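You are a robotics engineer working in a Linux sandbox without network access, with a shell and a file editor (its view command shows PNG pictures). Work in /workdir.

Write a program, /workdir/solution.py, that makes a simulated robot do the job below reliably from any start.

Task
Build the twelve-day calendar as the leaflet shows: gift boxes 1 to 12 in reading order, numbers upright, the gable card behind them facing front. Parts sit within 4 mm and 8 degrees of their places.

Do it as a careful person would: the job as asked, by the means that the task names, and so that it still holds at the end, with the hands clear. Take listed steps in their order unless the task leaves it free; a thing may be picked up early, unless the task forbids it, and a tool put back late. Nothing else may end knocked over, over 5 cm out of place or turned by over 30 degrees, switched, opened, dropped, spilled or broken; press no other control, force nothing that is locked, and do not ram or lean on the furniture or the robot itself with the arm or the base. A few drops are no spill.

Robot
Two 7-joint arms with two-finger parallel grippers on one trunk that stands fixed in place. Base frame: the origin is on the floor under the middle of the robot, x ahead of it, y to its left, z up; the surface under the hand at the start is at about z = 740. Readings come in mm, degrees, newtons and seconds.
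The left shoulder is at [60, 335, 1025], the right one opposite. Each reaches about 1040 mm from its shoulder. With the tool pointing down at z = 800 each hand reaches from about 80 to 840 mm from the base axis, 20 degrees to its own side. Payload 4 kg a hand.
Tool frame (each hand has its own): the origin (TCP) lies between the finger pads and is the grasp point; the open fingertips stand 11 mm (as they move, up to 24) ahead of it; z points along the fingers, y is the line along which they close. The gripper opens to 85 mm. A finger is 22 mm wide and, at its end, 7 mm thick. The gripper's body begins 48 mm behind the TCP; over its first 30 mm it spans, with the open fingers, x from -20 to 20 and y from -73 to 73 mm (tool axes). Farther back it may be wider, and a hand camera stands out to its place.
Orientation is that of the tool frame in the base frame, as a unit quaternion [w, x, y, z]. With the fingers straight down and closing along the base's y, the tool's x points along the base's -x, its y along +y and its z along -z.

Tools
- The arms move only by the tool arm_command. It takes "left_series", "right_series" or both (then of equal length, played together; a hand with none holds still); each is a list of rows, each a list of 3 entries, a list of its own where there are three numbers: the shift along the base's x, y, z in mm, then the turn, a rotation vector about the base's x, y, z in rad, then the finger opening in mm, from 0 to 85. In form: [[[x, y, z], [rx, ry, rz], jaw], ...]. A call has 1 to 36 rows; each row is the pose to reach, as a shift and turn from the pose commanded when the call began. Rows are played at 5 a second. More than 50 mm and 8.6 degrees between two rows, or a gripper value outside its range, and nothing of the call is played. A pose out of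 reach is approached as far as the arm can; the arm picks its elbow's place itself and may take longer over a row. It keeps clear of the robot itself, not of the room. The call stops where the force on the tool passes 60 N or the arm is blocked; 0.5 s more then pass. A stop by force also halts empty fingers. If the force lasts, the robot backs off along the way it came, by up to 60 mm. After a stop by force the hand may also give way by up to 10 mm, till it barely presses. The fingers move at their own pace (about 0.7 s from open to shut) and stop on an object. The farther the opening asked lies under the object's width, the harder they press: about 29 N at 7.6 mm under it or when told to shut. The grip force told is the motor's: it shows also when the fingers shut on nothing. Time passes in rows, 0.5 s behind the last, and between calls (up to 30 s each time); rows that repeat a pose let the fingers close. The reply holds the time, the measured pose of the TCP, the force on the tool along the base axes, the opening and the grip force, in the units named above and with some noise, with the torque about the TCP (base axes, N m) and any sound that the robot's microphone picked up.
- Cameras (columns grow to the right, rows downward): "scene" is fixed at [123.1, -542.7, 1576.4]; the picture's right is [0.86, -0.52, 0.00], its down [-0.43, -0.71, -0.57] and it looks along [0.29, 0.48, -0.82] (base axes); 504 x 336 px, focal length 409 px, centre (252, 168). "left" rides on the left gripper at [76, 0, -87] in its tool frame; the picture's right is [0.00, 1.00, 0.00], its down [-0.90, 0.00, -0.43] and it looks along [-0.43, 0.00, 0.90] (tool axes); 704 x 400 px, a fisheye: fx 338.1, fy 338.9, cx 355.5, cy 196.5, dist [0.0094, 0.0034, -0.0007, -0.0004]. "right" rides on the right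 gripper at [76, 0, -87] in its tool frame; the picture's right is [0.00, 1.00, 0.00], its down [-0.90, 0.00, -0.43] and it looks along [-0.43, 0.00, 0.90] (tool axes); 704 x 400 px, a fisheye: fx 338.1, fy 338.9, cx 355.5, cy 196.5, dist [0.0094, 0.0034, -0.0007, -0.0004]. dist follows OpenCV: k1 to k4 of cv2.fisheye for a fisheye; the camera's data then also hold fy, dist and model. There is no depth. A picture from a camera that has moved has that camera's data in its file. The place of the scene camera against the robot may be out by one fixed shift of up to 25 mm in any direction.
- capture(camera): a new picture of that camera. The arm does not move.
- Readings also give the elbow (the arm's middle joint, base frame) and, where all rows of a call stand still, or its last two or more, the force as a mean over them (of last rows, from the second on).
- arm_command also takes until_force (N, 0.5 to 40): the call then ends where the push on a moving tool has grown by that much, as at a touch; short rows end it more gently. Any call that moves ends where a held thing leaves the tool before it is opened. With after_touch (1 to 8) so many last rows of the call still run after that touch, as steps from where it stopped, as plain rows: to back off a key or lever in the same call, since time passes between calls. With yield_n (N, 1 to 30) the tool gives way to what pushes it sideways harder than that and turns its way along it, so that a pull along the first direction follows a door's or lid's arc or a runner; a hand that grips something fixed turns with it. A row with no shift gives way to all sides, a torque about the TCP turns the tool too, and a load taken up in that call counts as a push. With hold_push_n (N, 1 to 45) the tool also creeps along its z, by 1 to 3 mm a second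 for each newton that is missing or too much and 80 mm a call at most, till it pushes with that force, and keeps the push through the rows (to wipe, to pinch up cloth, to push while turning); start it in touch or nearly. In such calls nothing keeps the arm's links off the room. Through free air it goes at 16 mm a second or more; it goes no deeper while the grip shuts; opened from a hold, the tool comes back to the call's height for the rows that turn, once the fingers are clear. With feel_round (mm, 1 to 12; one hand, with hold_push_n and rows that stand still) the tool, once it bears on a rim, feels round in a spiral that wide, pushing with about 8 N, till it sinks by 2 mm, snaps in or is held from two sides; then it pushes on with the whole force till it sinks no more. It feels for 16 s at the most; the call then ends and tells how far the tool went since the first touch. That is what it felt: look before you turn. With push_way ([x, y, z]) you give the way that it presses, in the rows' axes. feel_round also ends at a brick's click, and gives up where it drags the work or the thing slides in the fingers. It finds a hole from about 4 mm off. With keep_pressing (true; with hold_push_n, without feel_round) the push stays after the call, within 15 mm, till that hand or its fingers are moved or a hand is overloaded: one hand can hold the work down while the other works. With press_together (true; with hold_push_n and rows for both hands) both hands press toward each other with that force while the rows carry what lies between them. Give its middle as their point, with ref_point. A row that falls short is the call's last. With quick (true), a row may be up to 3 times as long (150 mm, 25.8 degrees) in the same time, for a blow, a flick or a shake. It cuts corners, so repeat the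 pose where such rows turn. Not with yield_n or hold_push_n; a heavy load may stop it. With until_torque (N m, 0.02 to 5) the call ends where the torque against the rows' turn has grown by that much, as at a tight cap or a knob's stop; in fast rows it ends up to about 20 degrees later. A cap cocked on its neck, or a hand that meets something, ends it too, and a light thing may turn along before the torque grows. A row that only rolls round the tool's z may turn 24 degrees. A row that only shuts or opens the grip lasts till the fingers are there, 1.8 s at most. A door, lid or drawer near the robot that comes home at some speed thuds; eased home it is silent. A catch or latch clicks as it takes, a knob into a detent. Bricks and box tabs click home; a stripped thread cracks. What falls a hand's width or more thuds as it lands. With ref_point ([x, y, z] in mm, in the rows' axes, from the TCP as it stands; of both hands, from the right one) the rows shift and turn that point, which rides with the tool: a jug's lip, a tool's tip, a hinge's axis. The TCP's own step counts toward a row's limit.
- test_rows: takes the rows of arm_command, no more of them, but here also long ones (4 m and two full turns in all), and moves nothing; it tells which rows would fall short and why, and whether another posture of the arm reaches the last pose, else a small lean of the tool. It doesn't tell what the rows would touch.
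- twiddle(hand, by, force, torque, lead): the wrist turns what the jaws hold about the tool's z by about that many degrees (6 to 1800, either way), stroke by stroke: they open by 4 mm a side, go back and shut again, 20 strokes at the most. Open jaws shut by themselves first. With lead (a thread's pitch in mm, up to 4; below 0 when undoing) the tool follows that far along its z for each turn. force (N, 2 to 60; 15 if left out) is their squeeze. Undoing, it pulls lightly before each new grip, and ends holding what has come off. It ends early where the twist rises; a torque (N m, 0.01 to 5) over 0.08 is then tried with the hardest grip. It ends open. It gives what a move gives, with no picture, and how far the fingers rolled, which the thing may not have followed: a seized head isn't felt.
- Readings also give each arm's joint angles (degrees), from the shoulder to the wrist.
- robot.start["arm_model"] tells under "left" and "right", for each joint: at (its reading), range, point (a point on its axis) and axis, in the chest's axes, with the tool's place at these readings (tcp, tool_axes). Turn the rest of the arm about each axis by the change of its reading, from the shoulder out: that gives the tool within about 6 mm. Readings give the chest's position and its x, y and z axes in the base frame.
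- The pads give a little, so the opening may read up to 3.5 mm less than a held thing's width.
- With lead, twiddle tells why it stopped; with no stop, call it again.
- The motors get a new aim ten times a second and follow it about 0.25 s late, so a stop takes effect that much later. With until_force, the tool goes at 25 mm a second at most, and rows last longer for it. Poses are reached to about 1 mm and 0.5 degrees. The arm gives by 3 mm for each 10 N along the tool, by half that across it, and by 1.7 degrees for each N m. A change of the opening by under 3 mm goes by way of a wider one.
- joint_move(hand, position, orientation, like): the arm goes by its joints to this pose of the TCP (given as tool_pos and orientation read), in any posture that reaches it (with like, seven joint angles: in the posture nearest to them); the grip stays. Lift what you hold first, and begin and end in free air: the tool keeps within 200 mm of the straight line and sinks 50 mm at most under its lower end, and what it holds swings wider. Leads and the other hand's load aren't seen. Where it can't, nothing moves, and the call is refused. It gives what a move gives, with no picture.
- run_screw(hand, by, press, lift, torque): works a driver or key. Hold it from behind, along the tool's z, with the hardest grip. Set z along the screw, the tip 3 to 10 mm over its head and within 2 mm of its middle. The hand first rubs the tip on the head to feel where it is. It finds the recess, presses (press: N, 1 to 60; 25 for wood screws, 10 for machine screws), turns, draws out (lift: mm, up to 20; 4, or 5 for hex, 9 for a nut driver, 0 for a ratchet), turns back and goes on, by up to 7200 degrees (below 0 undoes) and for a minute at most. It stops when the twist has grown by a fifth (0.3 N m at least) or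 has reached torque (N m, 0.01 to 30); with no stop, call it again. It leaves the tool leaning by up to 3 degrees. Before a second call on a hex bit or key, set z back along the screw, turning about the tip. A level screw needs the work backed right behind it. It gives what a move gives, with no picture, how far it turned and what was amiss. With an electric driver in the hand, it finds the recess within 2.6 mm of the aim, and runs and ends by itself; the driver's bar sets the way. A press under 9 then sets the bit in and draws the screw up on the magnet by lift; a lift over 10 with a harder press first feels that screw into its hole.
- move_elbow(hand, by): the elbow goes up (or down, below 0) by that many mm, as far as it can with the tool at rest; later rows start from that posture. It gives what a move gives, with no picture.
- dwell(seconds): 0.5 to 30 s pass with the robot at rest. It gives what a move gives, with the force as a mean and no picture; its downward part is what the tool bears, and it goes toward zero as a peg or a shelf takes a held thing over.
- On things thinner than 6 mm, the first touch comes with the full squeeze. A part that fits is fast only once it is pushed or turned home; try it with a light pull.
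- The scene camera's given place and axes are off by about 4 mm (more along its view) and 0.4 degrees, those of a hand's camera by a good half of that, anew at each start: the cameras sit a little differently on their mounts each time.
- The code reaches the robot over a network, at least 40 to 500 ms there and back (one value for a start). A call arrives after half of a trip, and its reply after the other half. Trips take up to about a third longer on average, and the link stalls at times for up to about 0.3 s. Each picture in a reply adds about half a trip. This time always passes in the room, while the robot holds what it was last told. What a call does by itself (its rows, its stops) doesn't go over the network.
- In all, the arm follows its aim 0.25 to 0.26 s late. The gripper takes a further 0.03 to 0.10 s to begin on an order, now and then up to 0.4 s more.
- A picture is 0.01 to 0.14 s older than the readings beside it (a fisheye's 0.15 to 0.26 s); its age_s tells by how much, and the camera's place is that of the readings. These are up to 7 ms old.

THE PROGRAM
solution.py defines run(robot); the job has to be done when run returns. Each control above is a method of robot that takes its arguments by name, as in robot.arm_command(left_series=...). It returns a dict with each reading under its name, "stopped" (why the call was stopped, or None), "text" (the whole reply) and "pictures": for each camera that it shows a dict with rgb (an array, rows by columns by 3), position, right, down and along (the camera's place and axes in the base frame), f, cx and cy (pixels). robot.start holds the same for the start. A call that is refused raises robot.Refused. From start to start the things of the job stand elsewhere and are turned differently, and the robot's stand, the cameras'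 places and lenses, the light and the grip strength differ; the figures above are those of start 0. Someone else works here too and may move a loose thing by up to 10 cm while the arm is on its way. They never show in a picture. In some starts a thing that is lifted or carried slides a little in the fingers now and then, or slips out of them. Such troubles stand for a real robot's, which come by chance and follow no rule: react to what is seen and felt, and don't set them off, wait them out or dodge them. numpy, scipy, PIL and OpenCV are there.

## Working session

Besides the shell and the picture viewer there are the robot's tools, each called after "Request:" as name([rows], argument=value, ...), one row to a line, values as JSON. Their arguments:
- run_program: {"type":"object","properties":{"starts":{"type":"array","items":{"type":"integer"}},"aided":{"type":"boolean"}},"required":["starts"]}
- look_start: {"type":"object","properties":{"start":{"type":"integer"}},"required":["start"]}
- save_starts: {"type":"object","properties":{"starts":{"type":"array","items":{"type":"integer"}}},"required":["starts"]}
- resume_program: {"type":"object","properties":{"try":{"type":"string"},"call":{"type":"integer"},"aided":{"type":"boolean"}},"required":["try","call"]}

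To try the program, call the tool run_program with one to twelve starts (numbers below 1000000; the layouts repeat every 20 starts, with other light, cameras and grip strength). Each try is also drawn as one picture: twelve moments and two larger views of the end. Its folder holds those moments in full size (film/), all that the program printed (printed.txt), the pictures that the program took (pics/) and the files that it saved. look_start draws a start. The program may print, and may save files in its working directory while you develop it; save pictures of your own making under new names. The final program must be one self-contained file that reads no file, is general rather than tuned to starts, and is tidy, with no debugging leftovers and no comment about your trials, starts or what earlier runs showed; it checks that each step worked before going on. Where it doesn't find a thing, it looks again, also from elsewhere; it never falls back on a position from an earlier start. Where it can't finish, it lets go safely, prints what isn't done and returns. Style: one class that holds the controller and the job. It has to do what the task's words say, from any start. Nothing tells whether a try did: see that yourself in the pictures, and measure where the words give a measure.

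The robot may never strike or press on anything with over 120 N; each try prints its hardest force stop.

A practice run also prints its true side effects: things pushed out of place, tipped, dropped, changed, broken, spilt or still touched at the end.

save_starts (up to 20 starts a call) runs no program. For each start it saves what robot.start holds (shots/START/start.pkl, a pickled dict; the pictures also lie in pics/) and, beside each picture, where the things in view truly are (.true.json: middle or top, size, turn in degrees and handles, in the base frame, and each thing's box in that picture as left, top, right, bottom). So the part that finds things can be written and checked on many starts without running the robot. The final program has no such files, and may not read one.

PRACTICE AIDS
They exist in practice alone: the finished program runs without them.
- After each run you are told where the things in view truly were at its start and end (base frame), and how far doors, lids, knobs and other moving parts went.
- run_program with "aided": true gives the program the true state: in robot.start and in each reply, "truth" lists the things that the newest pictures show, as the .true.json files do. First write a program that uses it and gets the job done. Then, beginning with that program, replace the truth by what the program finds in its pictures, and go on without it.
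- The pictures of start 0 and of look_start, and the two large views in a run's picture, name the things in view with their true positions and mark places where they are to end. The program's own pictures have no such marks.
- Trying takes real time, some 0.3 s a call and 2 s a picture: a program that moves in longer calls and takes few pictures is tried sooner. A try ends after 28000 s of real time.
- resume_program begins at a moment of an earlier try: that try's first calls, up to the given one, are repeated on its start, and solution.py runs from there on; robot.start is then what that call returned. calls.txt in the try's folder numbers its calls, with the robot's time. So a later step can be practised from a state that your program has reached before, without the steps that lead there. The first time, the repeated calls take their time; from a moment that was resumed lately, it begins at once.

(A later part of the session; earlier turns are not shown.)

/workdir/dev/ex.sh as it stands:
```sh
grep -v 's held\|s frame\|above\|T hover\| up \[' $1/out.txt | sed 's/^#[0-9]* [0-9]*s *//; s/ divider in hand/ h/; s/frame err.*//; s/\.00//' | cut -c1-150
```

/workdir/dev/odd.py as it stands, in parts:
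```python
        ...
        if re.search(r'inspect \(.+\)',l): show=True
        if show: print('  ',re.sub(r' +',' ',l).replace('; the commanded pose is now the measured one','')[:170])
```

Request:
run_program(starts=[20,21,22,23,32,33,34,35,36,37], aided=true)

```text
start 20: the program ran to its end; ended at 385 s after 186 calls; force stops 0; side effects: none; picture: runs/016_start20/film.png
truly, at the start (base frame, mm): calendar frame middle [521.0, -61.0, 764.0], turned -89.0 degrees; long divider middle [500.0, 194.0, 773.0], turned -89.0 degrees; long divider middle [550.0, 195.0, 773.0], turned -89.0 degrees; short divider middle [350.0, 191.0, 773.0], turned -89.0 degrees; short divider middle [400.0, 192.0, 773.0], turned -89.0 degrees; short divider middle [450.0, 193.0, 773.0], turned -89.0 degrees; gable card middle [600.0, 195.0, 812.0], turned -89.0 degrees; gift box middle [599.0, -315.0, 769.0], turned -94.0 degrees; gift box middle [440.0, -397.0, 769.0], turned -89.0 degrees; gift box middle [367.0, -113.0, 769.0], turned 91.0 degrees; gift box middle [519.0, -316.0, 769.0], turned -90.0 degrees; gift box middle [353.0, -264.0, 769.0], turned -85.0 degrees; gift box middle [438.0, -237.0, 769.0], turned -91.0 degrees; gift box middle [600.0, -395.0, 769.0], turned -176.0 degrees; gift box middle [520.0, -396.0, 769.0], turned -92.0 degrees; gift box middle [439.0, -317.0, 769.0], turned -87.0 degrees
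truly, at the end (base frame, mm): calendar frame middle [521.0, -61.0, 764.0], turned -89.0 degrees; long divider middle [508.0, 106.0, 788.0], turned -88.0 degrees; long divider middle [491.0, 27.0, 781.0], turned -87.0 degrees; short divider middle [359.0, 94.0, 755.0], turned -73.0 degrees; short divider middle [508.0, -49.0, 783.0], turned -176.0 degrees; short divider middle [439.0, 40.0, 786.0], turned -144.0 degrees; gable card middle [655.0, 193.0, 757.0], turned -89.0 degrees; gift box middle [599.0, -315.0, 769.0], turned -94.0 degrees; gift box middle [440.0, -397.0, 769.0], turned -89.0 degrees; gift box middle [367.0, -113.0, 769.0], turned 91.0 degrees; gift box middle [519.0, -316.0, 769.0], turned -90.0 degrees; gift box middle [353.0, -264.0, 769.0], turned -85.0 degrees; gift box middle [438.0, -237.0, 769.0], turned -91.0 degrees; gift box middle [600.0, -395.0, 769.0], turned -176.0 degrees; gift box middle [520.0, -396.0, 769.0], turned -92.0 degrees; gift box middle [439.0, -317.0, 769.0], turned -87.0 degrees

start 21: the program ran to its end; ended at 297 s after 162 calls; force stops 0; side effects: none; picture: runs/016_start21/film.png
truly, at the start (base frame, mm): calendar frame middle [636.0, 125.0, 764.0], turned -89.0 degrees; long divider middle [615.0, 380.0, 773.0], turned -89.0 degrees; long divider middle [665.0, 381.0, 773.0], turned -89.0 degrees; short divider middle [465.0, 377.0, 773.0], turned -89.0 degrees; short divider middle [515.0, 378.0, 773.0], turned -89.0 degrees; short divider middle [565.0, 379.0, 773.0], turned -89.0 degrees; gable card middle [715.0, 382.0, 812.0], turned -89.0 degrees; gift box middle [727.0, -117.0, 769.0], turned 178.0 degrees; gift box middle [556.0, -211.0, 769.0], turned -89.0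 degrees; gift box middle [466.0, 62.0, 769.0], turned 6.0 degrees; gift box middle [634.0, -130.0, 769.0], turned -90.0 degrees; gift box middle [485.0, -77.0, 769.0], turned 155.0 degrees; gift box middle [553.0, -51.0, 769.0], turned -91.0 degrees; gift box middle [716.0, -208.0, 769.0], turned -176.0 degrees; gift box middle [636.0, -210.0, 769.0], turned -92.0 degrees; gift box middle [554.0, -131.0, 769.0], turned -87.0 degrees
truly, at the end (base frame, mm): calendar frame middle [637.0, 124.0, 764.0], turned -89.0 degrees; long divider middle [656.0, 123.0, 767.0], turned -89.0 degrees; long divider middle [607.0, 123.0, 767.0], turned -89.0 degrees; short divider middle [517.0, 303.0, 761.0], turned -109.0 degrees; short divider middle [576.0, 242.0, 775.0], turned -148.0 degrees; short divider middle [618.0, 198.0, 783.0], turned -160.0 degrees; gable card middle [659.0, 304.0, 779.0], turned -79.0 degrees; gift box middle [727.0, -117.0, 769.0], turned 178.0 degrees; gift box middle [556.0, -211.0, 769.0], turned -89.0 degrees; gift box middle [466.0, 62.0, 769.0], turned 6.0 degrees; gift box middle [634.0, -130.0, 769.0], turned -90.0 degrees; gift box middle [485.0, -77.0, 769.0], turned 155.0 degrees; gift box middle [553.0, -51.0, 769.0], turned -91.0 degrees; gift box middle [716.0, -208.0, 769.0], turned -176.0 degrees; gift box middle [636.0, -210.0, 769.0], turned -92.0 degrees; gift box middle [554.0, -131.0, 769.0], turned -87.0 degrees

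start 22: the program ran to its end; ended at 356 s after 180 calls; force stops 0; side effects: none; picture: runs/016_start22/film.png
truly, at the start (base frame, mm): calendar frame middle [623.0, 76.0, 764.0], turned -90.0 degrees; long divider middle [604.0, 331.0, 773.0], turned -90.0 degrees; long divider middle [654.0, 332.0, 773.0], turned -90.0 degrees; short divider middle [454.0, 330.0, 773.0], turned -90.0 degrees; short divider middle [504.0, 330.0, 773.0], turned -90.0 degrees; short divider middle [554.0, 331.0, 773.0], turned -90.0 degrees; gable card middle [704.0, 332.0, 812.0], turned -90.0 degrees; gift box middle [699.0, -178.0, 769.0], turned -95.0 degrees; gift box middle [541.0, -275.0, 769.0], turned -143.0 degrees; gift box middle [462.0, -6.0, 769.0], turned 62.0 degrees; gift box middle [619.0, -179.0, 769.0], turned -91.0 degrees; gift box middle [453.0, -125.0, 769.0], turned -86.0 degrees; gift box middle [538.0, -99.0, 769.0], turned -92.0 degrees; gift box middle [689.0, -256.0, 769.0], turned 24.0 degrees; gift box middle [619.0, -259.0, 769.0], turned -93.0 degrees; gift box middle [539.0, -179.0, 769.0], turned -88.0 degrees
truly, at the end (base frame, mm): calendar frame middle [623.0, 76.0, 764.0], turned -90.0 degrees; long divider middle [632.0, 132.0, 788.0], turned -90.0 degrees; long divider middle [613.0, 162.0, 794.0], turned -89.0 degrees; short divider middle [465.0, 304.0, 773.0], turned -98.0 degrees; short divider middle [526.0, 246.0, 760.0], turned -120.0 degrees; short divider middle [568.0, 265.0, 762.0], turned -104.0 degrees; gable card middle [743.0, 217.0, 763.0], turned -93.0 degrees; gift box middle [699.0, -178.0, 769.0], turned -95.0 degrees; gift box middle [541.0, -275.0, 769.0], turned -143.0 degrees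; gift box middle [462.0, -6.0, 769.0], turned 62.0 degrees; gift box middle [619.0, -179.0, 769.0], turned -91.0 degrees; gift box middle [453.0, -125.0, 769.0], turned -86.0 degrees; gift box middle [538.0, -99.0, 769.0], turned -92.0 degrees; gift box middle [689.0, -256.0, 769.0], turned 24.0 degrees; gift box middle [619.0, -259.0, 769.0], turned -93.0 degrees; gift box middle [539.0, -179.0, 769.0], turned -88.0 degrees

start 23: the program ran to its end; ended at 410 s after 181 calls; force stops 0; side effects: none; picture: runs/016_start23/film.png
truly, at the start (base frame, mm): calendar frame middle [561.0, -53.0, 764.0], turned 103.0 degrees; long divider middle [569.0, 189.0, 773.0], turned -93.0 degrees; long divider middle [619.0, 187.0, 773.0], turned -93.0 degrees; short divider middle [420.0, 196.0, 773.0], turned -93.0 degrees; short divider middle [470.0, 194.0, 773.0], turned -93.0 degrees; short divider middle [520.0, 191.0, 773.0], turned -93.0 degrees; gable card middle [669.0, 184.0, 812.0], turned -93.0 degrees; gift box middle [636.0, -325.0, 769.0], turned -98.0 degrees; gift box middle [472.0, -397.0, 769.0], turned -93.0 degrees; gift box middle [400.0, -119.0, 769.0], turned 2.0 degrees; gift box middle [571.0, -313.0, 769.0], turned 1.0 degrees; gift box middle [394.0, -258.0, 769.0], turned -89.0 degrees; gift box middle [480.0, -237.0, 769.0], turned -95.0 degrees; gift box middle [632.0, -405.0, 769.0], turned -180.0 degrees; gift box middle [557.0, -382.0, 769.0], turned 132.0 degrees; gift box middle [479.0, -298.0, 769.0], turned 70.0 degrees
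truly, at the end (base frame, mm): calendar frame middle [561.0, -53.0, 764.0], turned 103.0 degrees; long divider middle [535.0, -1.0, 775.0], turned -74.0 degrees; long divider middle [578.0, -44.0, 769.0], turned -78.0 degrees; short divider middle [448.0, 162.0, 766.0], turned -92.0 degrees; short divider middle [537.0, 44.0, 796.0], turned -143.0 degrees; short divider middle [566.0, 74.0, 779.0], turned -119.0 degrees; gable card middle [575.0, 154.0, 772.0], turned -164.0 degrees; gift box middle [636.0, -325.0, 769.0], turned -98.0 degrees; gift box middle [472.0, -397.0, 769.0], turned -93.0 degrees; gift box middle [400.0, -119.0, 769.0], turned 2.0 degrees; gift box middle [571.0, -313.0, 769.0], turned 1.0 degrees; gift box middle [394.0, -258.0, 769.0], turned -89.0 degrees; gift box middle [480.0, -237.0, 769.0], turned -95.0 degrees; gift box middle [632.0, -405.0, 769.0], turned -180.0 degrees; gift box middle [557.0, -382.0, 769.0], turned 132.0 degrees; gift box middle [479.0, -298.0, 769.0], turned 70.0 degrees

start 32: the program ran to its end; ended at 323 s after 183 calls; force stops 0; side effects: none; picture: runs/016_start32/film.png
truly, at the start (base frame, mm): calendar frame middle [581.0, 73.0, 764.0], turned -92.0 degrees; long divider middle [573.0, 328.0, 773.0], turned -92.0 degrees; long divider middle [623.0, 327.0, 773.0], turned -92.0 degrees; short divider middle [423.0, 333.0, 773.0], turned -92.0 degrees; short divider middle [473.0, 331.0, 773.0], turned -92.0 degrees; short divider middle [523.0, 330.0, 773.0], turned -92.0 degrees; gable card middle [672.0, 326.0, 812.0], turned -92.0 degrees; gift box middle [648.0, -184.0, 769.0], turned -97.0 degrees; gift box middle [473.0, -251.0, 769.0], turned 11.0 degrees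; gift box middle [406.0, -9.0, 769.0], turned -11.0 degrees; gift box middle [568.0, -182.0, 769.0], turned -93.0 degrees; gift box middle [405.0, -122.0, 769.0], turned -88.0 degrees; gift box middle [471.0, -82.0, 769.0], turned -178.0 degrees; gift box middle [646.0, -264.0, 769.0], turned -179.0 degrees; gift box middle [566.0, -262.0, 769.0], turned -95.0 degrees; gift box middle [488.0, -180.0, 769.0], turned -90.0 degrees
truly, at the end (base frame, mm): calendar frame middle [581.0, 73.0, 764.0], turned -92.0 degrees; long divider middle [583.0, 237.0, 788.0], turned -90.0 degrees; long divider middle [588.0, 211.0, 791.0], turned -91.0 degrees; short divider middle [474.0, 236.0, 760.0], turned -115.0 degrees; short divider middle [519.0, 248.0, 762.0], turned -120.0 degrees; short divider middle [514.0, 271.0, 763.0], turned -112.0 degrees; gable card middle [704.0, 128.0, 766.0], turned -98.0 degrees; gift box middle [648.0, -184.0, 769.0], turned -97.0 degrees; gift box middle [473.0, -251.0, 769.0], turned 11.0 degrees; gift box middle [406.0, -9.0, 769.0], turned -11.0 degrees; gift box middle [568.0, -182.0, 769.0], turned -93.0 degrees; gift box middle [405.0, -122.0, 769.0], turned -88.0 degrees; gift box middle [471.0, -82.0, 769.0], turned -178.0 degrees; gift box middle [646.0, -264.0, 769.0], turned -179.0 degrees; gift box middle [566.0, -262.0, 769.0], turned -95.0 degrees; gift box middle [488.0, -180.0, 769.0], turned -90.0 degrees

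start 33: the program ran to its end; ended at 364 s after 185 calls; force stops 0; side effects: none; picture: runs/016_start33/film.png
truly, at the start (base frame, mm): calendar frame middle [480.0, 28.0, 764.0], turned -92.0 degrees; long divider middle [471.0, 284.0, 773.0], turned -92.0 degrees; long divider middle [521.0, 282.0, 773.0], turned -92.0 degrees; short divider middle [321.0, 288.0, 773.0], turned -92.0 degrees; short divider middle [371.0, 286.0, 773.0], turned -92.0 degrees; short divider middle [421.0, 285.0, 773.0], turned -92.0 degrees; gable card middle [571.0, 281.0, 812.0], turned -92.0 degrees; gift box middle [537.0, -243.0, 769.0], turned 10.0 degrees; gift box middle [385.0, -304.0, 769.0], turned -92.0 degrees; gift box middle [290.0, -98.0, 769.0], turned -68.0 degrees; gift box middle [467.0, -227.0, 769.0], turned -93.0 degrees; gift box middle [304.0, -167.0, 769.0], turned -88.0 degrees; gift box middle [389.0, -144.0, 769.0], turned -94.0 degrees; gift box middle [545.0, -309.0, 769.0], turned -179.0 degrees; gift box middle [465.0, -307.0, 769.0], turned -95.0 degrees; gift box middle [367.0, -236.0, 769.0], turned -71.0 degrees
truly, at the end (base frame, mm): calendar frame middle [480.0, 28.0, 764.0], turned -92.0 degrees; long divider middle [470.0, 168.0, 780.0], turned -97.0 degrees; long divider middle [503.0, 159.0, 779.0], turned -92.0 degrees; short divider middle [378.0, 188.0, 756.0], turned -119.0 degrees; short divider middle [395.0, 173.0, 754.0], turned -128.0 degrees; short divider middle [469.0, 109.0, 790.0], turned -171.0 degrees; gable card middle [605.0, 116.0, 766.0], turned -93.0 degrees; gift box middle [537.0, -243.0, 769.0], turned 10.0 degrees; gift box middle [385.0, -304.0, 769.0], turned -92.0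 degrees; gift box middle [290.0, -98.0, 769.0], turned -68.0 degrees; gift box middle [467.0, -227.0, 769.0], turned -93.0 degrees; gift box middle [304.0, -167.0, 769.0], turned -88.0 degrees; gift box middle [389.0, -144.0, 769.0], turned -94.0 degrees; gift box middle [545.0, -309.0, 769.0], turned -179.0 degrees; gift box middle [465.0, -307.0, 769.0], turned -95.0 degrees; gift box middle [367.0, -236.0, 769.0], turned -71.0 degrees

start 34: the program ran to its end; ended at 316 s after 185 calls; force stops 0; side effects: none; picture: runs/016_start34/film.png
truly, at the start (base frame, mm): calendar frame middle [536.0, 38.0, 764.0], turned -99.0 degrees; long divider middle [525.0, 271.0, 773.0], turned -91.0 degrees; long divider middle [575.0, 271.0, 773.0], turned -91.0 degrees; short divider middle [375.0, 273.0, 773.0], turned -91.0 degrees; short divider middle [425.0, 273.0, 773.0], turned -91.0 degrees; short divider middle [475.0, 272.0, 773.0], turned -91.0 degrees; gable card middle [625.0, 270.0, 812.0], turned -91.0 degrees; gift box middle [596.0, -237.0, 769.0], turned 5.0 degrees; gift box middle [448.0, -318.0, 769.0], turned -91.0 degrees; gift box middle [360.0, -71.0, 769.0], turned 34.0 degrees; gift box middle [529.0, -239.0, 769.0], turned -92.0 degrees; gift box middle [352.0, -173.0, 769.0], turned -72.0 degrees; gift box middle [450.0, -158.0, 769.0], turned -93.0 degrees; gift box middle [608.0, -320.0, 769.0], turned -178.0 degrees; gift box middle [528.0, -319.0, 769.0], turned -94.0 degrees; gift box middle [449.0, -238.0, 769.0], turned -89.0 degrees
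truly, at the end (base frame, mm): calendar frame middle [536.0, 38.0, 764.0], turned -99.0 degrees; long divider middle [548.0, 69.0, 772.0], turned -106.0 degrees; long divider middle [531.0, 183.0, 780.0], turned -96.0 degrees; short divider middle [391.0, 244.0, 773.0], turned -101.0 degrees; short divider middle [468.0, 192.0, 761.0], turned -120.0 degrees; short divider middle [499.0, 231.0, 764.0], turned -101.0 degrees; gable card middle [665.0, 114.0, 767.0], turned -113.0 degrees; gift box middle [596.0, -237.0, 769.0], turned 5.0 degrees; gift box middle [448.0, -318.0, 769.0], turned -91.0 degrees; gift box middle [360.0, -71.0, 769.0], turned 34.0 degrees; gift box middle [529.0, -239.0, 769.0], turned -92.0 degrees; gift box middle [352.0, -173.0, 769.0], turned -72.0 degrees; gift box middle [450.0, -158.0, 769.0], turned -93.0 degrees; gift box middle [608.0, -320.0, 769.0], turned -178.0 degrees; gift box middle [528.0, -319.0, 769.0], turned -94.0 degrees; gift box middle [449.0, -238.0, 769.0], turned -89.0 degrees

start 35: the program ran to its end; ended at 322 s after 158 calls; force stops 0; side effects: none; picture: runs/016_start35/film.png
truly, at the start (base frame, mm): calendar frame middle [559.0, 123.0, 764.0], turned -2.0 degrees; long divider middle [501.0, 355.0, 773.0], turned -90.0 degrees; long divider middle [551.0, 355.0, 773.0], turned -90.0 degrees; short divider middle [351.0, 356.0, 773.0], turned -90.0 degrees; short divider middle [401.0, 356.0, 773.0], turned -90.0 degrees; short divider middle [451.0, 356.0, 773.0], turned -90.0 degrees; gable card middle [601.0, 355.0, 812.0], turned -90.0 degrees; gift box middle [590.0, -155.0, 769.0], turned -95.0 degrees; gift box middle [430.0, -234.0, 769.0], turned -90.0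 degrees; gift box middle [345.0, 41.0, 769.0], turned 5.0 degrees; gift box middle [510.0, -155.0, 769.0], turned -91.0 degrees; gift box middle [327.0, -84.0, 769.0], turned 46.0 degrees; gift box middle [436.0, -86.0, 769.0], turned 102.0 degrees; gift box middle [590.0, -235.0, 769.0], turned -177.0 degrees; gift box middle [516.0, -224.0, 769.0], turned -177.0 degrees; gift box middle [430.0, -154.0, 769.0], turned -88.0 degrees
truly, at the end (base frame, mm): calendar frame middle [559.0, 122.0, 764.0], turned -2.0 degrees; long divider middle [560.0, 140.0, 767.0], turned 178.0 degrees; long divider middle [558.0, 92.0, 767.0], turned 178.0 degrees; short divider middle [574.0, 158.0, 784.0], turned -93.0 degrees; short divider middle [396.0, 356.0, 773.0], turned -90.0 degrees; short divider middle [470.0, 221.0, 783.0], turned -91.0 degrees; gable card middle [552.0, 158.0, 787.0], turned -16.0 degrees; gift box middle [590.0, -155.0, 769.0], turned -95.0 degrees; gift box middle [430.0, -234.0, 769.0], turned -90.0 degrees; gift box middle [345.0, 41.0, 769.0], turned 5.0 degrees; gift box middle [510.0, -155.0, 769.0], turned -91.0 degrees; gift box middle [327.0, -84.0, 769.0], turned 46.0 degrees; gift box middle [436.0, -86.0, 769.0], turned 102.0 degrees; gift box middle [590.0, -235.0, 769.0], turned -177.0 degrees; gift box middle [516.0, -224.0, 769.0], turned -177.0 degrees; gift box middle [430.0, -154.0, 769.0], turned -88.0 degrees

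start 36: the program ran to its end; ended at 359 s after 176 calls; force stops 0; side effects: none; picture: runs/016_start36/film.png
truly, at the start (base frame, mm): calendar frame middle [631.0, 7.0, 764.0], turned 80.0 degrees; long divider middle [607.0, 251.0, 773.0], turned -91.0 degrees; long divider middle [657.0, 250.0, 773.0], turned -91.0 degrees; short divider middle [457.0, 253.0, 773.0], turned -91.0 degrees; short divider middle [507.0, 253.0, 773.0], turned -91.0 degrees; short divider middle [557.0, 252.0, 773.0], turned -91.0 degrees; gable card middle [707.0, 250.0, 812.0], turned -91.0 degrees; gift box middle [689.0, -260.0, 769.0], turned -96.0 degrees; gift box middle [528.0, -338.0, 769.0], turned -91.0 degrees; gift box middle [440.0, -45.0, 769.0], turned 49.0 degrees; gift box middle [602.0, -253.0, 769.0], turned 83.0 degrees; gift box middle [445.0, -201.0, 769.0], turned -87.0 degrees; gift box middle [521.0, -161.0, 769.0], turned -69.0 degrees; gift box middle [688.0, -340.0, 769.0], turned -178.0 degrees; gift box middle [607.0, -352.0, 769.0], turned 179.0 degrees; gift box middle [529.0, -258.0, 769.0], turned -89.0 degrees
truly, at the end (base frame, mm): calendar frame middle [631.0, 7.0, 764.0], turned 80.0 degrees; long divider middle [634.0, -2.0, 769.0], turned -100.0 degrees; long divider middle [660.0, 206.0, 790.0], turned -93.0 degrees; short divider middle [462.0, 252.0, 785.0], turned -92.0 degrees; short divider middle [553.0, 170.0, 761.0], turned -118.0 degrees; short divider middle [575.0, 193.0, 762.0], turned -113.0 degrees; gable card middle [602.0, 44.0, 779.0], turned 163.0 degrees; gift box middle [689.0, -260.0, 769.0], turned -96.0 degrees; gift box middle [528.0, -338.0, 769.0], turned -91.0 degrees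; gift box middle [440.0, -45.0, 769.0], turned 49.0 degrees; gift box middle [602.0, -253.0, 769.0], turned 83.0 degrees; gift box middle [445.0, -201.0, 769.0], turned -87.0 degrees; gift box middle [521.0, -161.0, 769.0], turned -69.0 degrees; gift box middle [688.0, -340.0, 769.0], turned -178.0 degrees; gift box middle [607.0, -352.0, 769.0], turned 179.0 degrees; gift box middle [529.0, -258.0, 769.0], turned -89.0 degrees

start 37: the program ran to its end; ended at 330 s after 174 calls; force stops 0; side effects: none; picture: runs/016_start37/film.png
truly, at the start (base frame, mm): calendar frame middle [527.0, 160.0, 764.0], turned 165.0 degrees; long divider middle [500.0, 394.0, 773.0], turned -89.0 degrees; long divider middle [550.0, 395.0, 773.0], turned -89.0 degrees; short divider middle [350.0, 390.0, 773.0], turned -89.0 degrees; short divider middle [400.0, 391.0, 773.0], turned -89.0 degrees; short divider middle [450.0, 393.0, 773.0], turned -89.0 degrees; gable card middle [600.0, 396.0, 812.0], turned -89.0 degrees; gift box middle [601.0, -114.0, 769.0], turned -94.0 degrees; gift box middle [443.0, -198.0, 769.0], turned -89.0 degrees; gift box middle [334.0, 14.0, 769.0], turned 118.0 degrees; gift box middle [505.0, -132.0, 769.0], turned 24.0 degrees; gift box middle [355.0, -65.0, 769.0], turned -85.0 degrees; gift box middle [440.0, -38.0, 769.0], turned -91.0 degrees; gift box middle [603.0, -194.0, 769.0], turned -176.0 degrees; gift box middle [523.0, -196.0, 769.0], turned -92.0 degrees; gift box middle [433.0, -136.0, 769.0], turned 75.0 degrees
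truly, at the end (base frame, mm): calendar frame middle [527.0, 160.0, 764.0], turned 165.0 degrees; long divider middle [490.0, 281.0, 796.0], turned -98.0 degrees; long divider middle [535.0, 192.0, 788.0], turned 166.0 degrees; short divider middle [375.0, 374.0, 767.0], turned -95.0 degrees; short divider middle [375.0, 393.0, 760.0], turned -89.0 degrees; short divider middle [518.0, 279.0, 786.0], turned -101.0 degrees; gable card middle [516.0, 98.0, 782.0], turned 165.0 degrees; gift box middle [601.0, -114.0, 769.0], turned -94.0 degrees; gift box middle [443.0, -198.0, 769.0], turned -89.0 degrees; gift box middle [334.0, 14.0, 769.0], turned 118.0 degrees; gift box middle [505.0, -132.0, 769.0], turned 24.0 degrees; gift box middle [355.0, -65.0, 769.0], turned -85.0 degrees; gift box middle [440.0, -38.0, 769.0], turned -91.0 degrees; gift box middle [603.0, -194.0, 769.0], turned -176.0 degrees; gift box middle [523.0, -196.0, 769.0], turned -92.0 degrees; gift box middle [433.0, -136.0, 769.0], turned 75.0 degrees
```

```bash
cd /workdir; grep -H "LANDED\|FORCED\|!!\|Error" runs/016_*/out.txt | sed 's/runs.016_start//; s/.out.txt//; s/; the commanded pose is now the measured one//' | cut -c1-170 | awk '/FORCED/{r=$7" "$8" "$9; next}{print $0, r}' | sed 's/#[0-9]* [0-9]*s //; s/\.00//g'
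```

```text
20:   !! #35 arm_command heard: thud [[539.2, -84.2, 913.0], [320.4, -378.6, 1029.4]] 2 of 8
20:LANDED 3 (long divider (513 106 788) tilt 9 yaw -89 (758 818)) 6 2 of 8
20:LANDED 4 (long divider (508 24 794) tilt 16 yaw -88 (752 837)) 6 4 of 8
20:LANDED 2 (short divider (443 40 788) tilt 100 yaw -148 (761 815)) 6 10 of 13
20:   !! #114 arm_command heard: thud [[513.7, -61.5, 916.0], [320.1, -380.6, 1028.4]] 11 of 13
20:LANDED 1 (short divider (508 -49 783) tilt 12 yaw -176 (752 814)) 6 11 of 13
20:LANDED 0 (short divider (388 107 785) tilt 11 yaw -65 (758 812)) 6 3 of 13
20:LANDED 5 (gable card (655 193 757) tilt 106 yaw -89 (740 773)) 6 0 of 8
21:   !! #71 arm_command heard: thud [[628.8, 172.0, 914.8], [321.2, -380.4, 1031.2]] 9 of 13
21:LANDED 2 (short divider (617 215 797) tilt 0 yaw -160 (782 812)) 6 9 of 13
21:   !! #95 arm_command heard: thud [[628.5, 122.3, 915.9], [321.2, -380.2, 1031.2]] 7 of 13
21:LANDED 1 (short divider (576 242 775) tilt 114 yaw -148 (746 805)) 6 7 of 13
21:LANDED 0 (short divider (517 303 761) tilt 103 yaw -109 (746 777)) 6 2 of 13
21:LANDED 5 (gable card (659 304 779) tilt 91 yaw -79 (769 790)) 6 2 of 8
22:   !! #35 arm_command heard: thud [[640.5, 51.8, 916.0], [319.1, -379.9, 1030.3]] 5 of 8
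22:LANDED 3 (long divider (633 132 788) tilt 12 yaw -90 (752 825)) 6 5 of 8
22:LANDED 4 (long divider (613 162 794) tilt 16 yaw -89 (752 837)) 6 4 of 8
22:LANDED 2 (short divider (570 265 762) tilt 85 yaw -104 (746 778)) 6 3 of 13
22:LANDED 1 (short divider (527 246 760) tilt 85 yaw -120 (746 774)) 6 4 of 13
22:   !! #139 arm_command heard: thud [[533.3, 179.0, 914.8], [319.9, -381.0, 1030.3]] 1 of 13
22:LANDED 0 (short divider (465 304 773) tilt 0 yaw -98 (758 788)) 6 1 of 13
22:LANDED 5 (gable card (743 217 763) tilt 113 yaw -93 (726 799)) 6 3 of 8
23:LANDED 3 (long divider (552 3 788) tilt 13 yaw -81 (752 825)) 6 5 of 8
23:LANDED 4 (long divider (577 -40 770) tilt 90 yaw -78 (752 787)) 6 5 of 7
23:LANDED 2 (short divider (567 76 780) tilt 73 yaw -120 (745 815)) 6 4 of 11
23:LANDED 1 (short divider (536 48 797) tilt 72 yaw -149 (778 817)) 6 5 of 11
23:   !! #142 arm_command heard: thud [[500.7, 75.7, 914.0], [320.9, -379.7, 1027.0]] 1 of 11
23:LANDED 0 (short divider (449 162 766) tilt 74 yaw -93 (746 786)) 6 1 of 11
23:LANDED 5 (gable card (575 154 772) tilt 90 yaw -164 (770 773)) 6 6 of 22
32:   !! #35 arm_command heard: thud [[599.7, 48.9, 914.4], [316.6, -382.2, 1029.4]] 2 of 8
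32:LANDED 3 (long divider (584 237 788) tilt 9 yaw -91 (758 819)) 6 2 of 8
32:   !! #59 arm_command heard: thud [[548.2, 7.4, 913.7], [316.6, -382.3, 1029.3]] 3 of 8
32:LANDED 4 (long divider (589 211 791) tilt 11 yaw -92 (758 825)) 6 3 of 8
32:LANDED 2 (short divider (514 273 763) tilt 86 yaw -113 (746 781)) 6 3 of 13
32:   !! #109 arm_command heard: thud [[538.5, 159.5, 915.9], [320.4, -379.0, 1027.9]] 3 of 13
32:LANDED 1 (short divider (519 249 761) tilt 99 yaw -120 (746 777)) 6 3 of 13
32:   !! #137 arm_command heard: thud [[521.8, 126.3, 915.8], [320.4, -379.1, 1027.9]] 3 of 13
32:LANDED 0 (short divider (474 236 760) tilt 90 yaw -115 (746 774)) 6 3 of 13
32:LANDED 5 (gable card (704 128 766) tilt 117 yaw -98 (735 797)) 6 5 of 8
33:LANDED 3 (long divider (483 168 791) tilt 10 yaw -91 (758 824)) 6 3 of 8
33:LANDED 4 (long divider (503 159 779) tilt 90 yaw -92 (758 799)) 6 3 of 8
33:   !! #87 arm_command heard: thud [[475.6, 77.9, 914.8], [322.2, -380.4, 1030.4]] 11 of 13
33:LANDED 2 (short divider (469 109 791) tilt 101 yaw -171 (785 796)) 6 11 of 13
33:LANDED 1 (short divider (395 173 754) tilt 87 yaw -128 (746 761)) 6 5 of 13
33:   !! #139 arm_command heard: thud [[422.1, 84.5, 913.2], [322.0, -380.4, 1030.5]] 3 of 13
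33:LANDED 0 (short divider (379 188 756) tilt 87 yaw -119 (749 764)) 6 3 of 13
33:LANDED 5 (gable card (605 116 766) tilt 117 yaw -93 (739 792)) 6 4 of 8
34:LANDED 3 (long divider (563 94 775) tilt 90 yaw -97 (752 799)) 6 4 of 7
34:   !! #61 arm_command heard: thud [[494.9, -23.6, 918.1], [319.5, -379.0, 1030.7]] 2 of 7
34:LANDED 4 (long divider (531 183 780) tilt 90 yaw -96 (770 791)) 6 2 of 7
34:   !! #87 arm_command heard: thud [[509.1, 173.9, 914.9], [320.5, -380.3, 1029.7]] 2 of 14
34:   !! #93 arm_command left hand out of reach, approached as far as the arm can: row 7 (row 7: joint 1 at its end (1 is at the shoulder); short by 7.0 mm and 0.0 degree 2 of 14
34:LANDED 2 (short divider (489 235 773) tilt 0 yaw -111 (758 788)) 6 2 of 14
34:   !! #112 arm_command heard: thud [[489.5, 129.9, 914.6], [320.6, -380.3, 1029.8]] 3 of 14
34:   !! #116 arm_command left hand out of reach, approached as far as the arm can: row 5 (row 5: joint 1 at its end (1 is at the shoulder); short by 7.0 mm and 0.0 degre 3 of 14
34:   !! #117 arm_command left hand out of reach, approached as far as the arm can: row 1 (row 1: joint 1 at its end (1 is at the shoulder); short by 7.0 mm and 0.0 degre 3 of 14
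34:LANDED 1 (short divider (468 192 761) tilt 85 yaw -120 (746 777)) 6 3 of 14
34:   !! #141 arm_command heard: thud [[444.5, 143.9, 913.6], [320.5, -380.3, 1029.8]] 1 of 14
34:   !! #145 arm_command left hand out of reach, approached as far as the arm can: row 6 (row 6: joint 1 at its end (1 is at the shoulder); short by 9.0 mm and 0.0 degre 1 of 14
34:LANDED 0 (short divider (391 244 773) tilt 0 yaw -101 (758 788)) 6 1 of 14
34:   !! #165 arm_command left hand out of reach, approached as far as the arm can: row 6 (row 6: joint 1 at its end (1 is at the shoulder); short by 24.0 mm and 1.0 degr 4 of 8
34:   !! #167 arm_command left hand out of reach, approached as far as the arm can: row 1 (row 1: joint 1 at its end (1 is at the shoulder); short by 10.0 mm and 8.0 degr 4 of 8
34:   !! #168 arm_command left hand out of reach, approached as far as the arm can: row 1 (row 1: joint 1 at its end (1 is at the shoulder); short by 5.0 mm and 0.0 degre 4 of 8
34:   !! #172 arm_command left hand out of reach, approached as far as the arm can: row 8 (row 8: joint 1 at its end (1 is at the shoulder); short by 14.0 mm and 0.0 degr 4 of 8
34:LANDED 5 (gable card (665 114 767) tilt 118 yaw -113 (718 816)) 6 4 of 8
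34:   !! #177 arm_command left hand out of reach, approached as far as the arm can: row 2 (row 2: joint 1 at its end (1 is at the shoulder); short by 4.0 mm and 5.0 degre 4 of 8
34:   !! #178 arm_command left hand out of reach, approached as far as the arm can: row 1 (row 1: joint 1 at its end (1 is at the shoulder); short by 7.0 mm and 0.0 degre 4 of 8
34:   !! #180 arm_command left hand out of reach, approached as far as the arm can: row 1 (row 1: joint 1 at its end (1 is at the shoulder); short by 1.0 mm and 4.0 degre 4 of 8
34:   !! #181 arm_command left hand out of reach, approached as far as the arm can: row 1 (row 1: joint 1 at its end (1 is at the shoulder); short by 6.0 mm and 0.0 degre 4 of 8
34:   !! #183 arm_command left hand out of reach, approached as far as the arm can: row 2 (row 2: joint 1 at its end (1 is at the shoulder); short by 2.0 mm and 4.0 degre 4 of 8
35:LANDED 2 (short divider (486 219 795) tilt 28 yaw -90 (745 844)) 6 4 of 8
35:   !! #94 arm_command stopped in row 1 (left hand): the held thing left the tool [[397.2, 354.9, 820.9], [320.4, -379.7, 1030.0]] 4 of 8
35:LANDED 1 (short divider (396 355 773) tilt 0 yaw -90 (758 788)) 6 3 of 9
35:LANDED 0 (short divider (574 159 783) tilt 90 yaw -93 (782 785)) 6 7 of 10
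35:LANDED 5 (gable card (552 158 787) tilt 90 yaw -16 (785 788)) 6 10 of 12
36:   !! #35 arm_command heard: thud [[609.1, -16.2, 913.9], [319.9, -380.0, 1029.8]] 5 of 8
36:LANDED 3 (long divider (617 3 783) tilt 9 yaw -101 (752 814)) 6 5 of 8
36:LANDED 4 (long divider (659 206 790) tilt 4 yaw -92 (767 812)) 6 1 of 8
36:   !! #85 arm_command stopped in row 8 (left hand): the held thing left the tool [[593.9, 101.3, 915.3], [320.4, -379.9, 1028.7]] 9 of 14
36:LANDED 2 (short divider (572 194 771) tilt 8 yaw -108 (746 797)) 6 9 of 14
36:LANDED 1 (short divider (552 170 761) tilt 90 yaw -118 (746 776)) 6 3 of 14
36:   !! #137 arm_command heard: thud [[531.1, 175.9, 915.3], [320.6, -379.6, 1028.8]] 0 of 14
36:LANDED 0 (short divider (462 252 785) tilt 0 yaw -92 (770 800)) 6 0 of 14
36:LANDED 5 (gable card (602 44 779) tilt 89 yaw 163 (764 793)) 6 15 of 25
37:   !! #35 arm_command heard: thud [[534.8, 216.5, 916.6], [316.7, -378.7, 1026.6]] 5 of 15
37:LANDED 3 (long divider (515 279 788) tilt 88 yaw -131 (782 793)) 6 5 of 15
37:   !! #59 arm_command heard: thud [[603.8, 171.6, 915.1], [316.6, -378.8, 1026.6]] 13 of 15
37:LANDED 4 (long divider (535 192 787) tilt 6 yaw 167 (762 812)) 6 13 of 15
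37:LANDED 2 (short divider (521 278 787) tilt 21 yaw -97 (746 828)) 6 3 of 8
37:   !! #107 arm_command heard: thud [[493.7, 230.0, 914.2], [316.7, -378.7, 1026.6]] 0 of 8
37:LANDED 1 (short divider (380 392 766) tilt 117 yaw -89 (758 774)) 6 0 of 8
37:   !! #135 arm_command heard: thud [[442.5, 240.4, 914.9], [316.7, -378.7, 1026.6]] 0 of 8
37:LANDED 0 (short divider (376 375 767) tilt 73 yaw -95 (759 776)) 6 0 of 8
37:LANDED 5 (gable card (516 98 782) tilt 58 yaw 165 (752 812)) 6 12 of 15
```

```bash
cd /workdir; ls; wc -l src/*.py dev/*.py; cat src/a_head.py
```

```text
__pycache__
dev
mk.sh
pics
runs
shots
solution.py
src
start0
view
   182 src/a_head.py
   398 src/b_see.py
   165 src/c_move.py
   586 src/d_job.py
    33 dev/base.py
    24 dev/cases.py
    34 dev/collect.py
    28 dev/collect2.py
    43 dev/drop.py
    20 dev/e1.py
    80 dev/harness.py
   141 dev/hunt.py
    16 dev/mkexp.py
    13 dev/mont.py
    27 dev/odd.py
    30 dev/off.py
    53 dev/t1.py
     6 dev/t10.py
    32 dev/t11.py
    12 dev/t12.py
    14 dev/t13.py
    36 dev/t14.py
     5 dev/t15.py
     9 dev/t16.py
    10 dev/t17.py
    50 dev/t18.py
     2 dev/t19.py
    24 dev/t2.py
    29 dev/t20.py
    24 dev/t21.py
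    18 dev/t3.py
    31 dev/t4.py
    13 dev/t5.py
    14 dev/t6.py
    16 dev/t7.py
    13 dev/t8.py
    23 dev/t9.py
    25 dev/vis.py
  2279 total
"""Builds the twelve-day calendar: dividers, numbered gift boxes, gable card.

Poses are 4x4 matrices in the base frame (mm, degrees). A hand's pose has z up along the
hand, the fingers closing along y and the camera on its -x side. A part's pose has x along
the reading direction and y toward the calendar's back. Its origin is the middle of the
underside (frame, dividers, card) or of the labelled top (boxes).
"""
import copy
from functools import partial
from itertools import product
from types import SimpleNamespace

import cv2
import numpy as np
from scipy.ndimage import gaussian_filter1d
from scipy.optimize import linear_sum_assignment
from scipy.spatial.transform import Rotation

# Robot.
HANDS = ('left', 'right')
SHOULDER = {'left': np.array([60., 335., 1025.]), 'right': np.array([60., -335., 1025.])}
WRIST, ARM_REACH, WRIST_TURN = 310., 722., 160.
CAMERA = np.array([-75.6, 0., 87.1])
TOOL_DOWN = np.diag([-1., 1., -1.])
PARK = {'left': (320, 470, 1030, 180), 'right': (320, -380, 1030, 180)}
CRUISE = 900.
TIP_BY_OPENING = ([0, 20, 44, 56, 70, 85], [24., 23.8, 21.8, 19.9, 16.2, 10.8])

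# Kit, as the leaflet shows it.
MAT_Z = 746.
FLOOR, RIM, FRAME_X, FRAME_Y = 6., 36., 105.5, 87.
PITCH, GRID_Y, CARD_SLOT_Y = 49., -6., 77.5
CELL, DEPTH = 46., RIM - FLOOR
BOX, BOX_HEIGHT = 43., 46.
BOX_GRIP, BOX_HOVER = 11., 60.
RACK_PITCH, RACK_BOARD = 50., 12.
RACK_ORDER = ('short', 'short', 'short', 'long', 'long', 'card')
CARD = RACK_ORDER.index('card')
PLATE_OUTLINE = {
    'long': [(100, 0), (102, 2), (102, 30)],
    'short': [(75, 0), (77, 2), (77, 30)],
    'card': [(78, 0), (80, 2), (80, 62), (0, 108)],
}
NAMES = {'long': 'long divider', 'short': 'short divider', 'card': 'gable card'}
BOX_COLOUR = dict(enumerate(
    'red green yellow teal purple white teal purple white red green yellow'.split(), 1))
HUE = {'red': 356., 'yellow': 42., 'green': 133., 'teal': 183., 'purple': 262.}
HOUSE = [(0, 19.5), (17.8, 4.2), (15.6, 4.2), (15.6, -16.8), (-15.6, -16.8), (-15.6, 4.2),
         (-17.8, 4.2)]
BAUBLE = [(4, 18.2), *((15.5 * np.sin(a), 15.5 * np.cos(a) - 3) for a in np.linspace(.26, 6.023, 38)),
          (-4, 18.2)]
DIGIT_STROKES = {
    '0': [[0, 7, 3, 6, 4.3, 2, 4.3, -2, 3, -6, 0, -7, -3, -6, -4.3, -2, -4.3, 2, -3, 6, 0, 7]],
    '1': [[-4.3, 4, .3, 7, .3, -7], [-4.3, -7, 5, -7]],
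    '2': [[-4.2, 4, -2.7, 6.3, 0, 7, 2.8, 6.3, 4, 3.7, 3, 1, -2.5, -3.7, -4.3, -7, 4.7, -7]],
    '3': [[-4.2, 4.3, -2.5, 6.5, 0, 7, 2.8, 6.3, 3.9, 3.8, 2.6, 1.2, -1, .3, 3, -.8, 4.3, -3.6,
           3, -6.3, 0, -7, -2.8, -6.4, -4.4, -4]],
    '4': [[2.6, -7.3, 2.6, 7, -4.8, -3.6, 5.2, -3.6]],
    '5': [[3.9, 7, -3.3, 7, -3.8, .3, 0, 2, 3, 1, 4.3, -2.4, 3, -6, 0, -7, -2.8, -6.4, -4.3, -4.3]],
    '6': [[3.8, 5, 2.3, 6.7, 0, 7, -2.9, 5.3, -4.1, 0, -3.2, -5, 0, -7, 3, -6, 4.3, -2.6, 3, .9,
           0, 1.9, -3.9, -.8]],
    '7': [[-4.5, 7, 4.3, 7, 1, 1.5, -.8, -3, -1.3, -7.3]],
    '8': [[0, .4, -3, 1.6, -3.9, 4, -2.7, 6.4, 0, 7.1, 2.7, 6.4, 3.9, 4, 3, 1.6, 0, .4, -3.2, -.9,
           -4.3, -3.5, -3, -6.3, 0, -7.1, 3, -6.3, 4.3, -3.5, 3.2, -.9, 0, .4]],
    '9': [[-3.8, -5, -2.3, -6.7, 0, -7, 2.9, -5.3, 4.1, 0, 3.2, 5, 0, 7, -3, 6, -4.3, 2.6, -3, -.9,
           0, -1.9, 3.9, .8]],
}

# Spread of the expected pose for a fit: x, y, z, yaw, pitch, roll.
FIXED = 1e-3
ON_TABLE = (20, 20, FIXED, 10, FIXED, FIXED)
NEARLY_STILL = (2, 2, FIXED, 1, FIXED, FIXED)


def pose(x=0., y=0., z=0., yaw=0., pitch=0., roll=0.):
    matrix = np.eye(4)
    matrix[:3, :3] = Rotation.from_euler('ZYX', [yaw, pitch, roll], degrees=True).as_matrix()
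    matrix[:3, 3] = x, y, z
    return matrix


def coords(matrix):
    """x, y, z, yaw, pitch and roll of a pose."""
    return np.r_[matrix[:3, 3], Rotation.from_matrix(matrix[:3, :3]).as_euler('ZYX', degrees=True)]


def offset(base, other):
    """The coordinates of one pose in the axes of another."""
    return coords(np.linalg.inv(base) @ other)


def placed(matrix, points):
    return np.asarray(points, float) @ matrix[:3, :3].T + matrix[:3, 3]


def wrap(angle):
    return (angle + 180.) % 360. - 180.


def grid(xs, ys, zs=(0.,)):
    return np.array(list(product(xs, ys, zs)), float)


def solve(residual, spread, scale, start=None, steps=5):
    """Robust Gauss-Newton with a zero-mean prior; gives the solution and its residuals."""
    spread = np.array(spread, float)
    x = np.zeros(len(spread)) if start is None else start.copy()
    free = np.flatnonzero(spread > FIXED)
    for _ in range(steps):
        r = residual(x)
        slope = np.stack([(residual(x + .1 * np.eye(len(x))[i]) - r) / .1 for i in free], 1)
        weighted = slope.T / (scale ** 2 + r ** 2)
        prior = 1 / spread[free] ** 2
        x[free] -= np.linalg.solve(weighted @ slope + np.diag(prior), weighted @ r + prior * x[free])
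    return x, residual(x)


def apart(a, b):
    """The distance between the origins of two poses in the level plane."""
    return np.linalg.norm(a[:2, 3] - b[:2, 3])


def tilt(matrix):
    return np.degrees(np.arccos(np.clip(matrix[2, 2], -1, 1)))


def solid(corners, material):
    """A convex shape, seen by its silhouette."""
    return SimpleNamespace(corners=np.array(corners, float), edges=None, material=material)


def mirrored(outline, ys):
    return [(side * x, y, z) for x, z in outline for side in (-1, 1) for y in ys]


def label(number):
    """The house or bauble on a box's lid, as edges that run clockwise."""
    corners = np.pad(HOUSE if number <= 6 else BAUBLE, ((0, 0), (0, 1)))
    edges = np.stack([corners, np.roll(corners, -1, 0)], 1)
    edges = edges[np.linalg.norm(edges[:, 0] - edges[:, 1], axis=1) > 2.3]
    return SimpleNamespace(corners=corners, edges=edges,
                           material='dark' if BOX_COLOUR[number] == 'white' else 'pale')


FRAME = solid(grid((-FRAME_X, FRAME_X), (-FRAME_Y, FRAME_Y), (0, RIM)), 'blue')
PLATE = {kind: solid(mirrored(outline, (-1.5, 1.5)), 'wood')
         for kind, outline in PLATE_OUTLINE.items()}
CARD_FACE = solid(mirrored(((78, 0), (80, 2), (80, 54), (0, 99.5)), (-1.5,)), 'red')
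CARD_GABLE = SimpleNamespace(edges=np.array([[(-78, -1.5, 55.1), (0, -1.5, 99.5)],
                                             [(0, -1.5, 99.5), (78, -1.5, 55.1)]]), material='red')
LABEL = {number: label(number) for number in BOX_COLOUR}
CARD_PLACE = pose(0, CARD_SLOT_Y, FLOOR)
CARD_TOP = np.array([(x, 0, 108 - 46 * abs(x) / 80) for x in range(-80, 81, 10)])
BOX_CORNERS = grid((-BOX / 2, BOX / 2), (-BOX / 2, BOX / 2), (-BOX_HEIGHT, 0))
BOX_ABOVE_RIM = grid((-BOX / 2, BOX / 2), (-BOX / 2, BOX / 2), (DEPTH - BOX_HEIGHT, 0))
BOX_FOOT = SimpleNamespace(edges=np.array([[(-21.2, -17, -BOX_HEIGHT), (-21.2, 17, -BOX_HEIGHT)]] * 2),
                           material=None)
LID_POINTS = grid(np.arange(-19.5, 20), np.arange(-19.5, 20))


class Calendar:
    """The controller of both arms and the job."""

    def __init__(self, robot):
        self.robot = robot
        self.state = robot.start
        self.aim = {hand: self.hand_pose(hand) for hand in HANDS}
        self.jaw = {hand: 85. for hand in HANDS}
        self.mount = {hand: np.zeros(6) for hand in HANDS}
        self.white = {}
        self.labels = {number: self.draw_label(number) for number in BOX_COLOUR}
        self.label_bank = self.turned_labels()
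        self.frame = None
        self.rack = None
        self.boxes = {}
        self.racked = list(range(len(RACK_ORDER)))
        self.seated = set()
        self.walls = {(0, 0), (0, 4), (1, 0), (1, 3)}
        self.load = None
        self.work_area = None
        self.active = None
```

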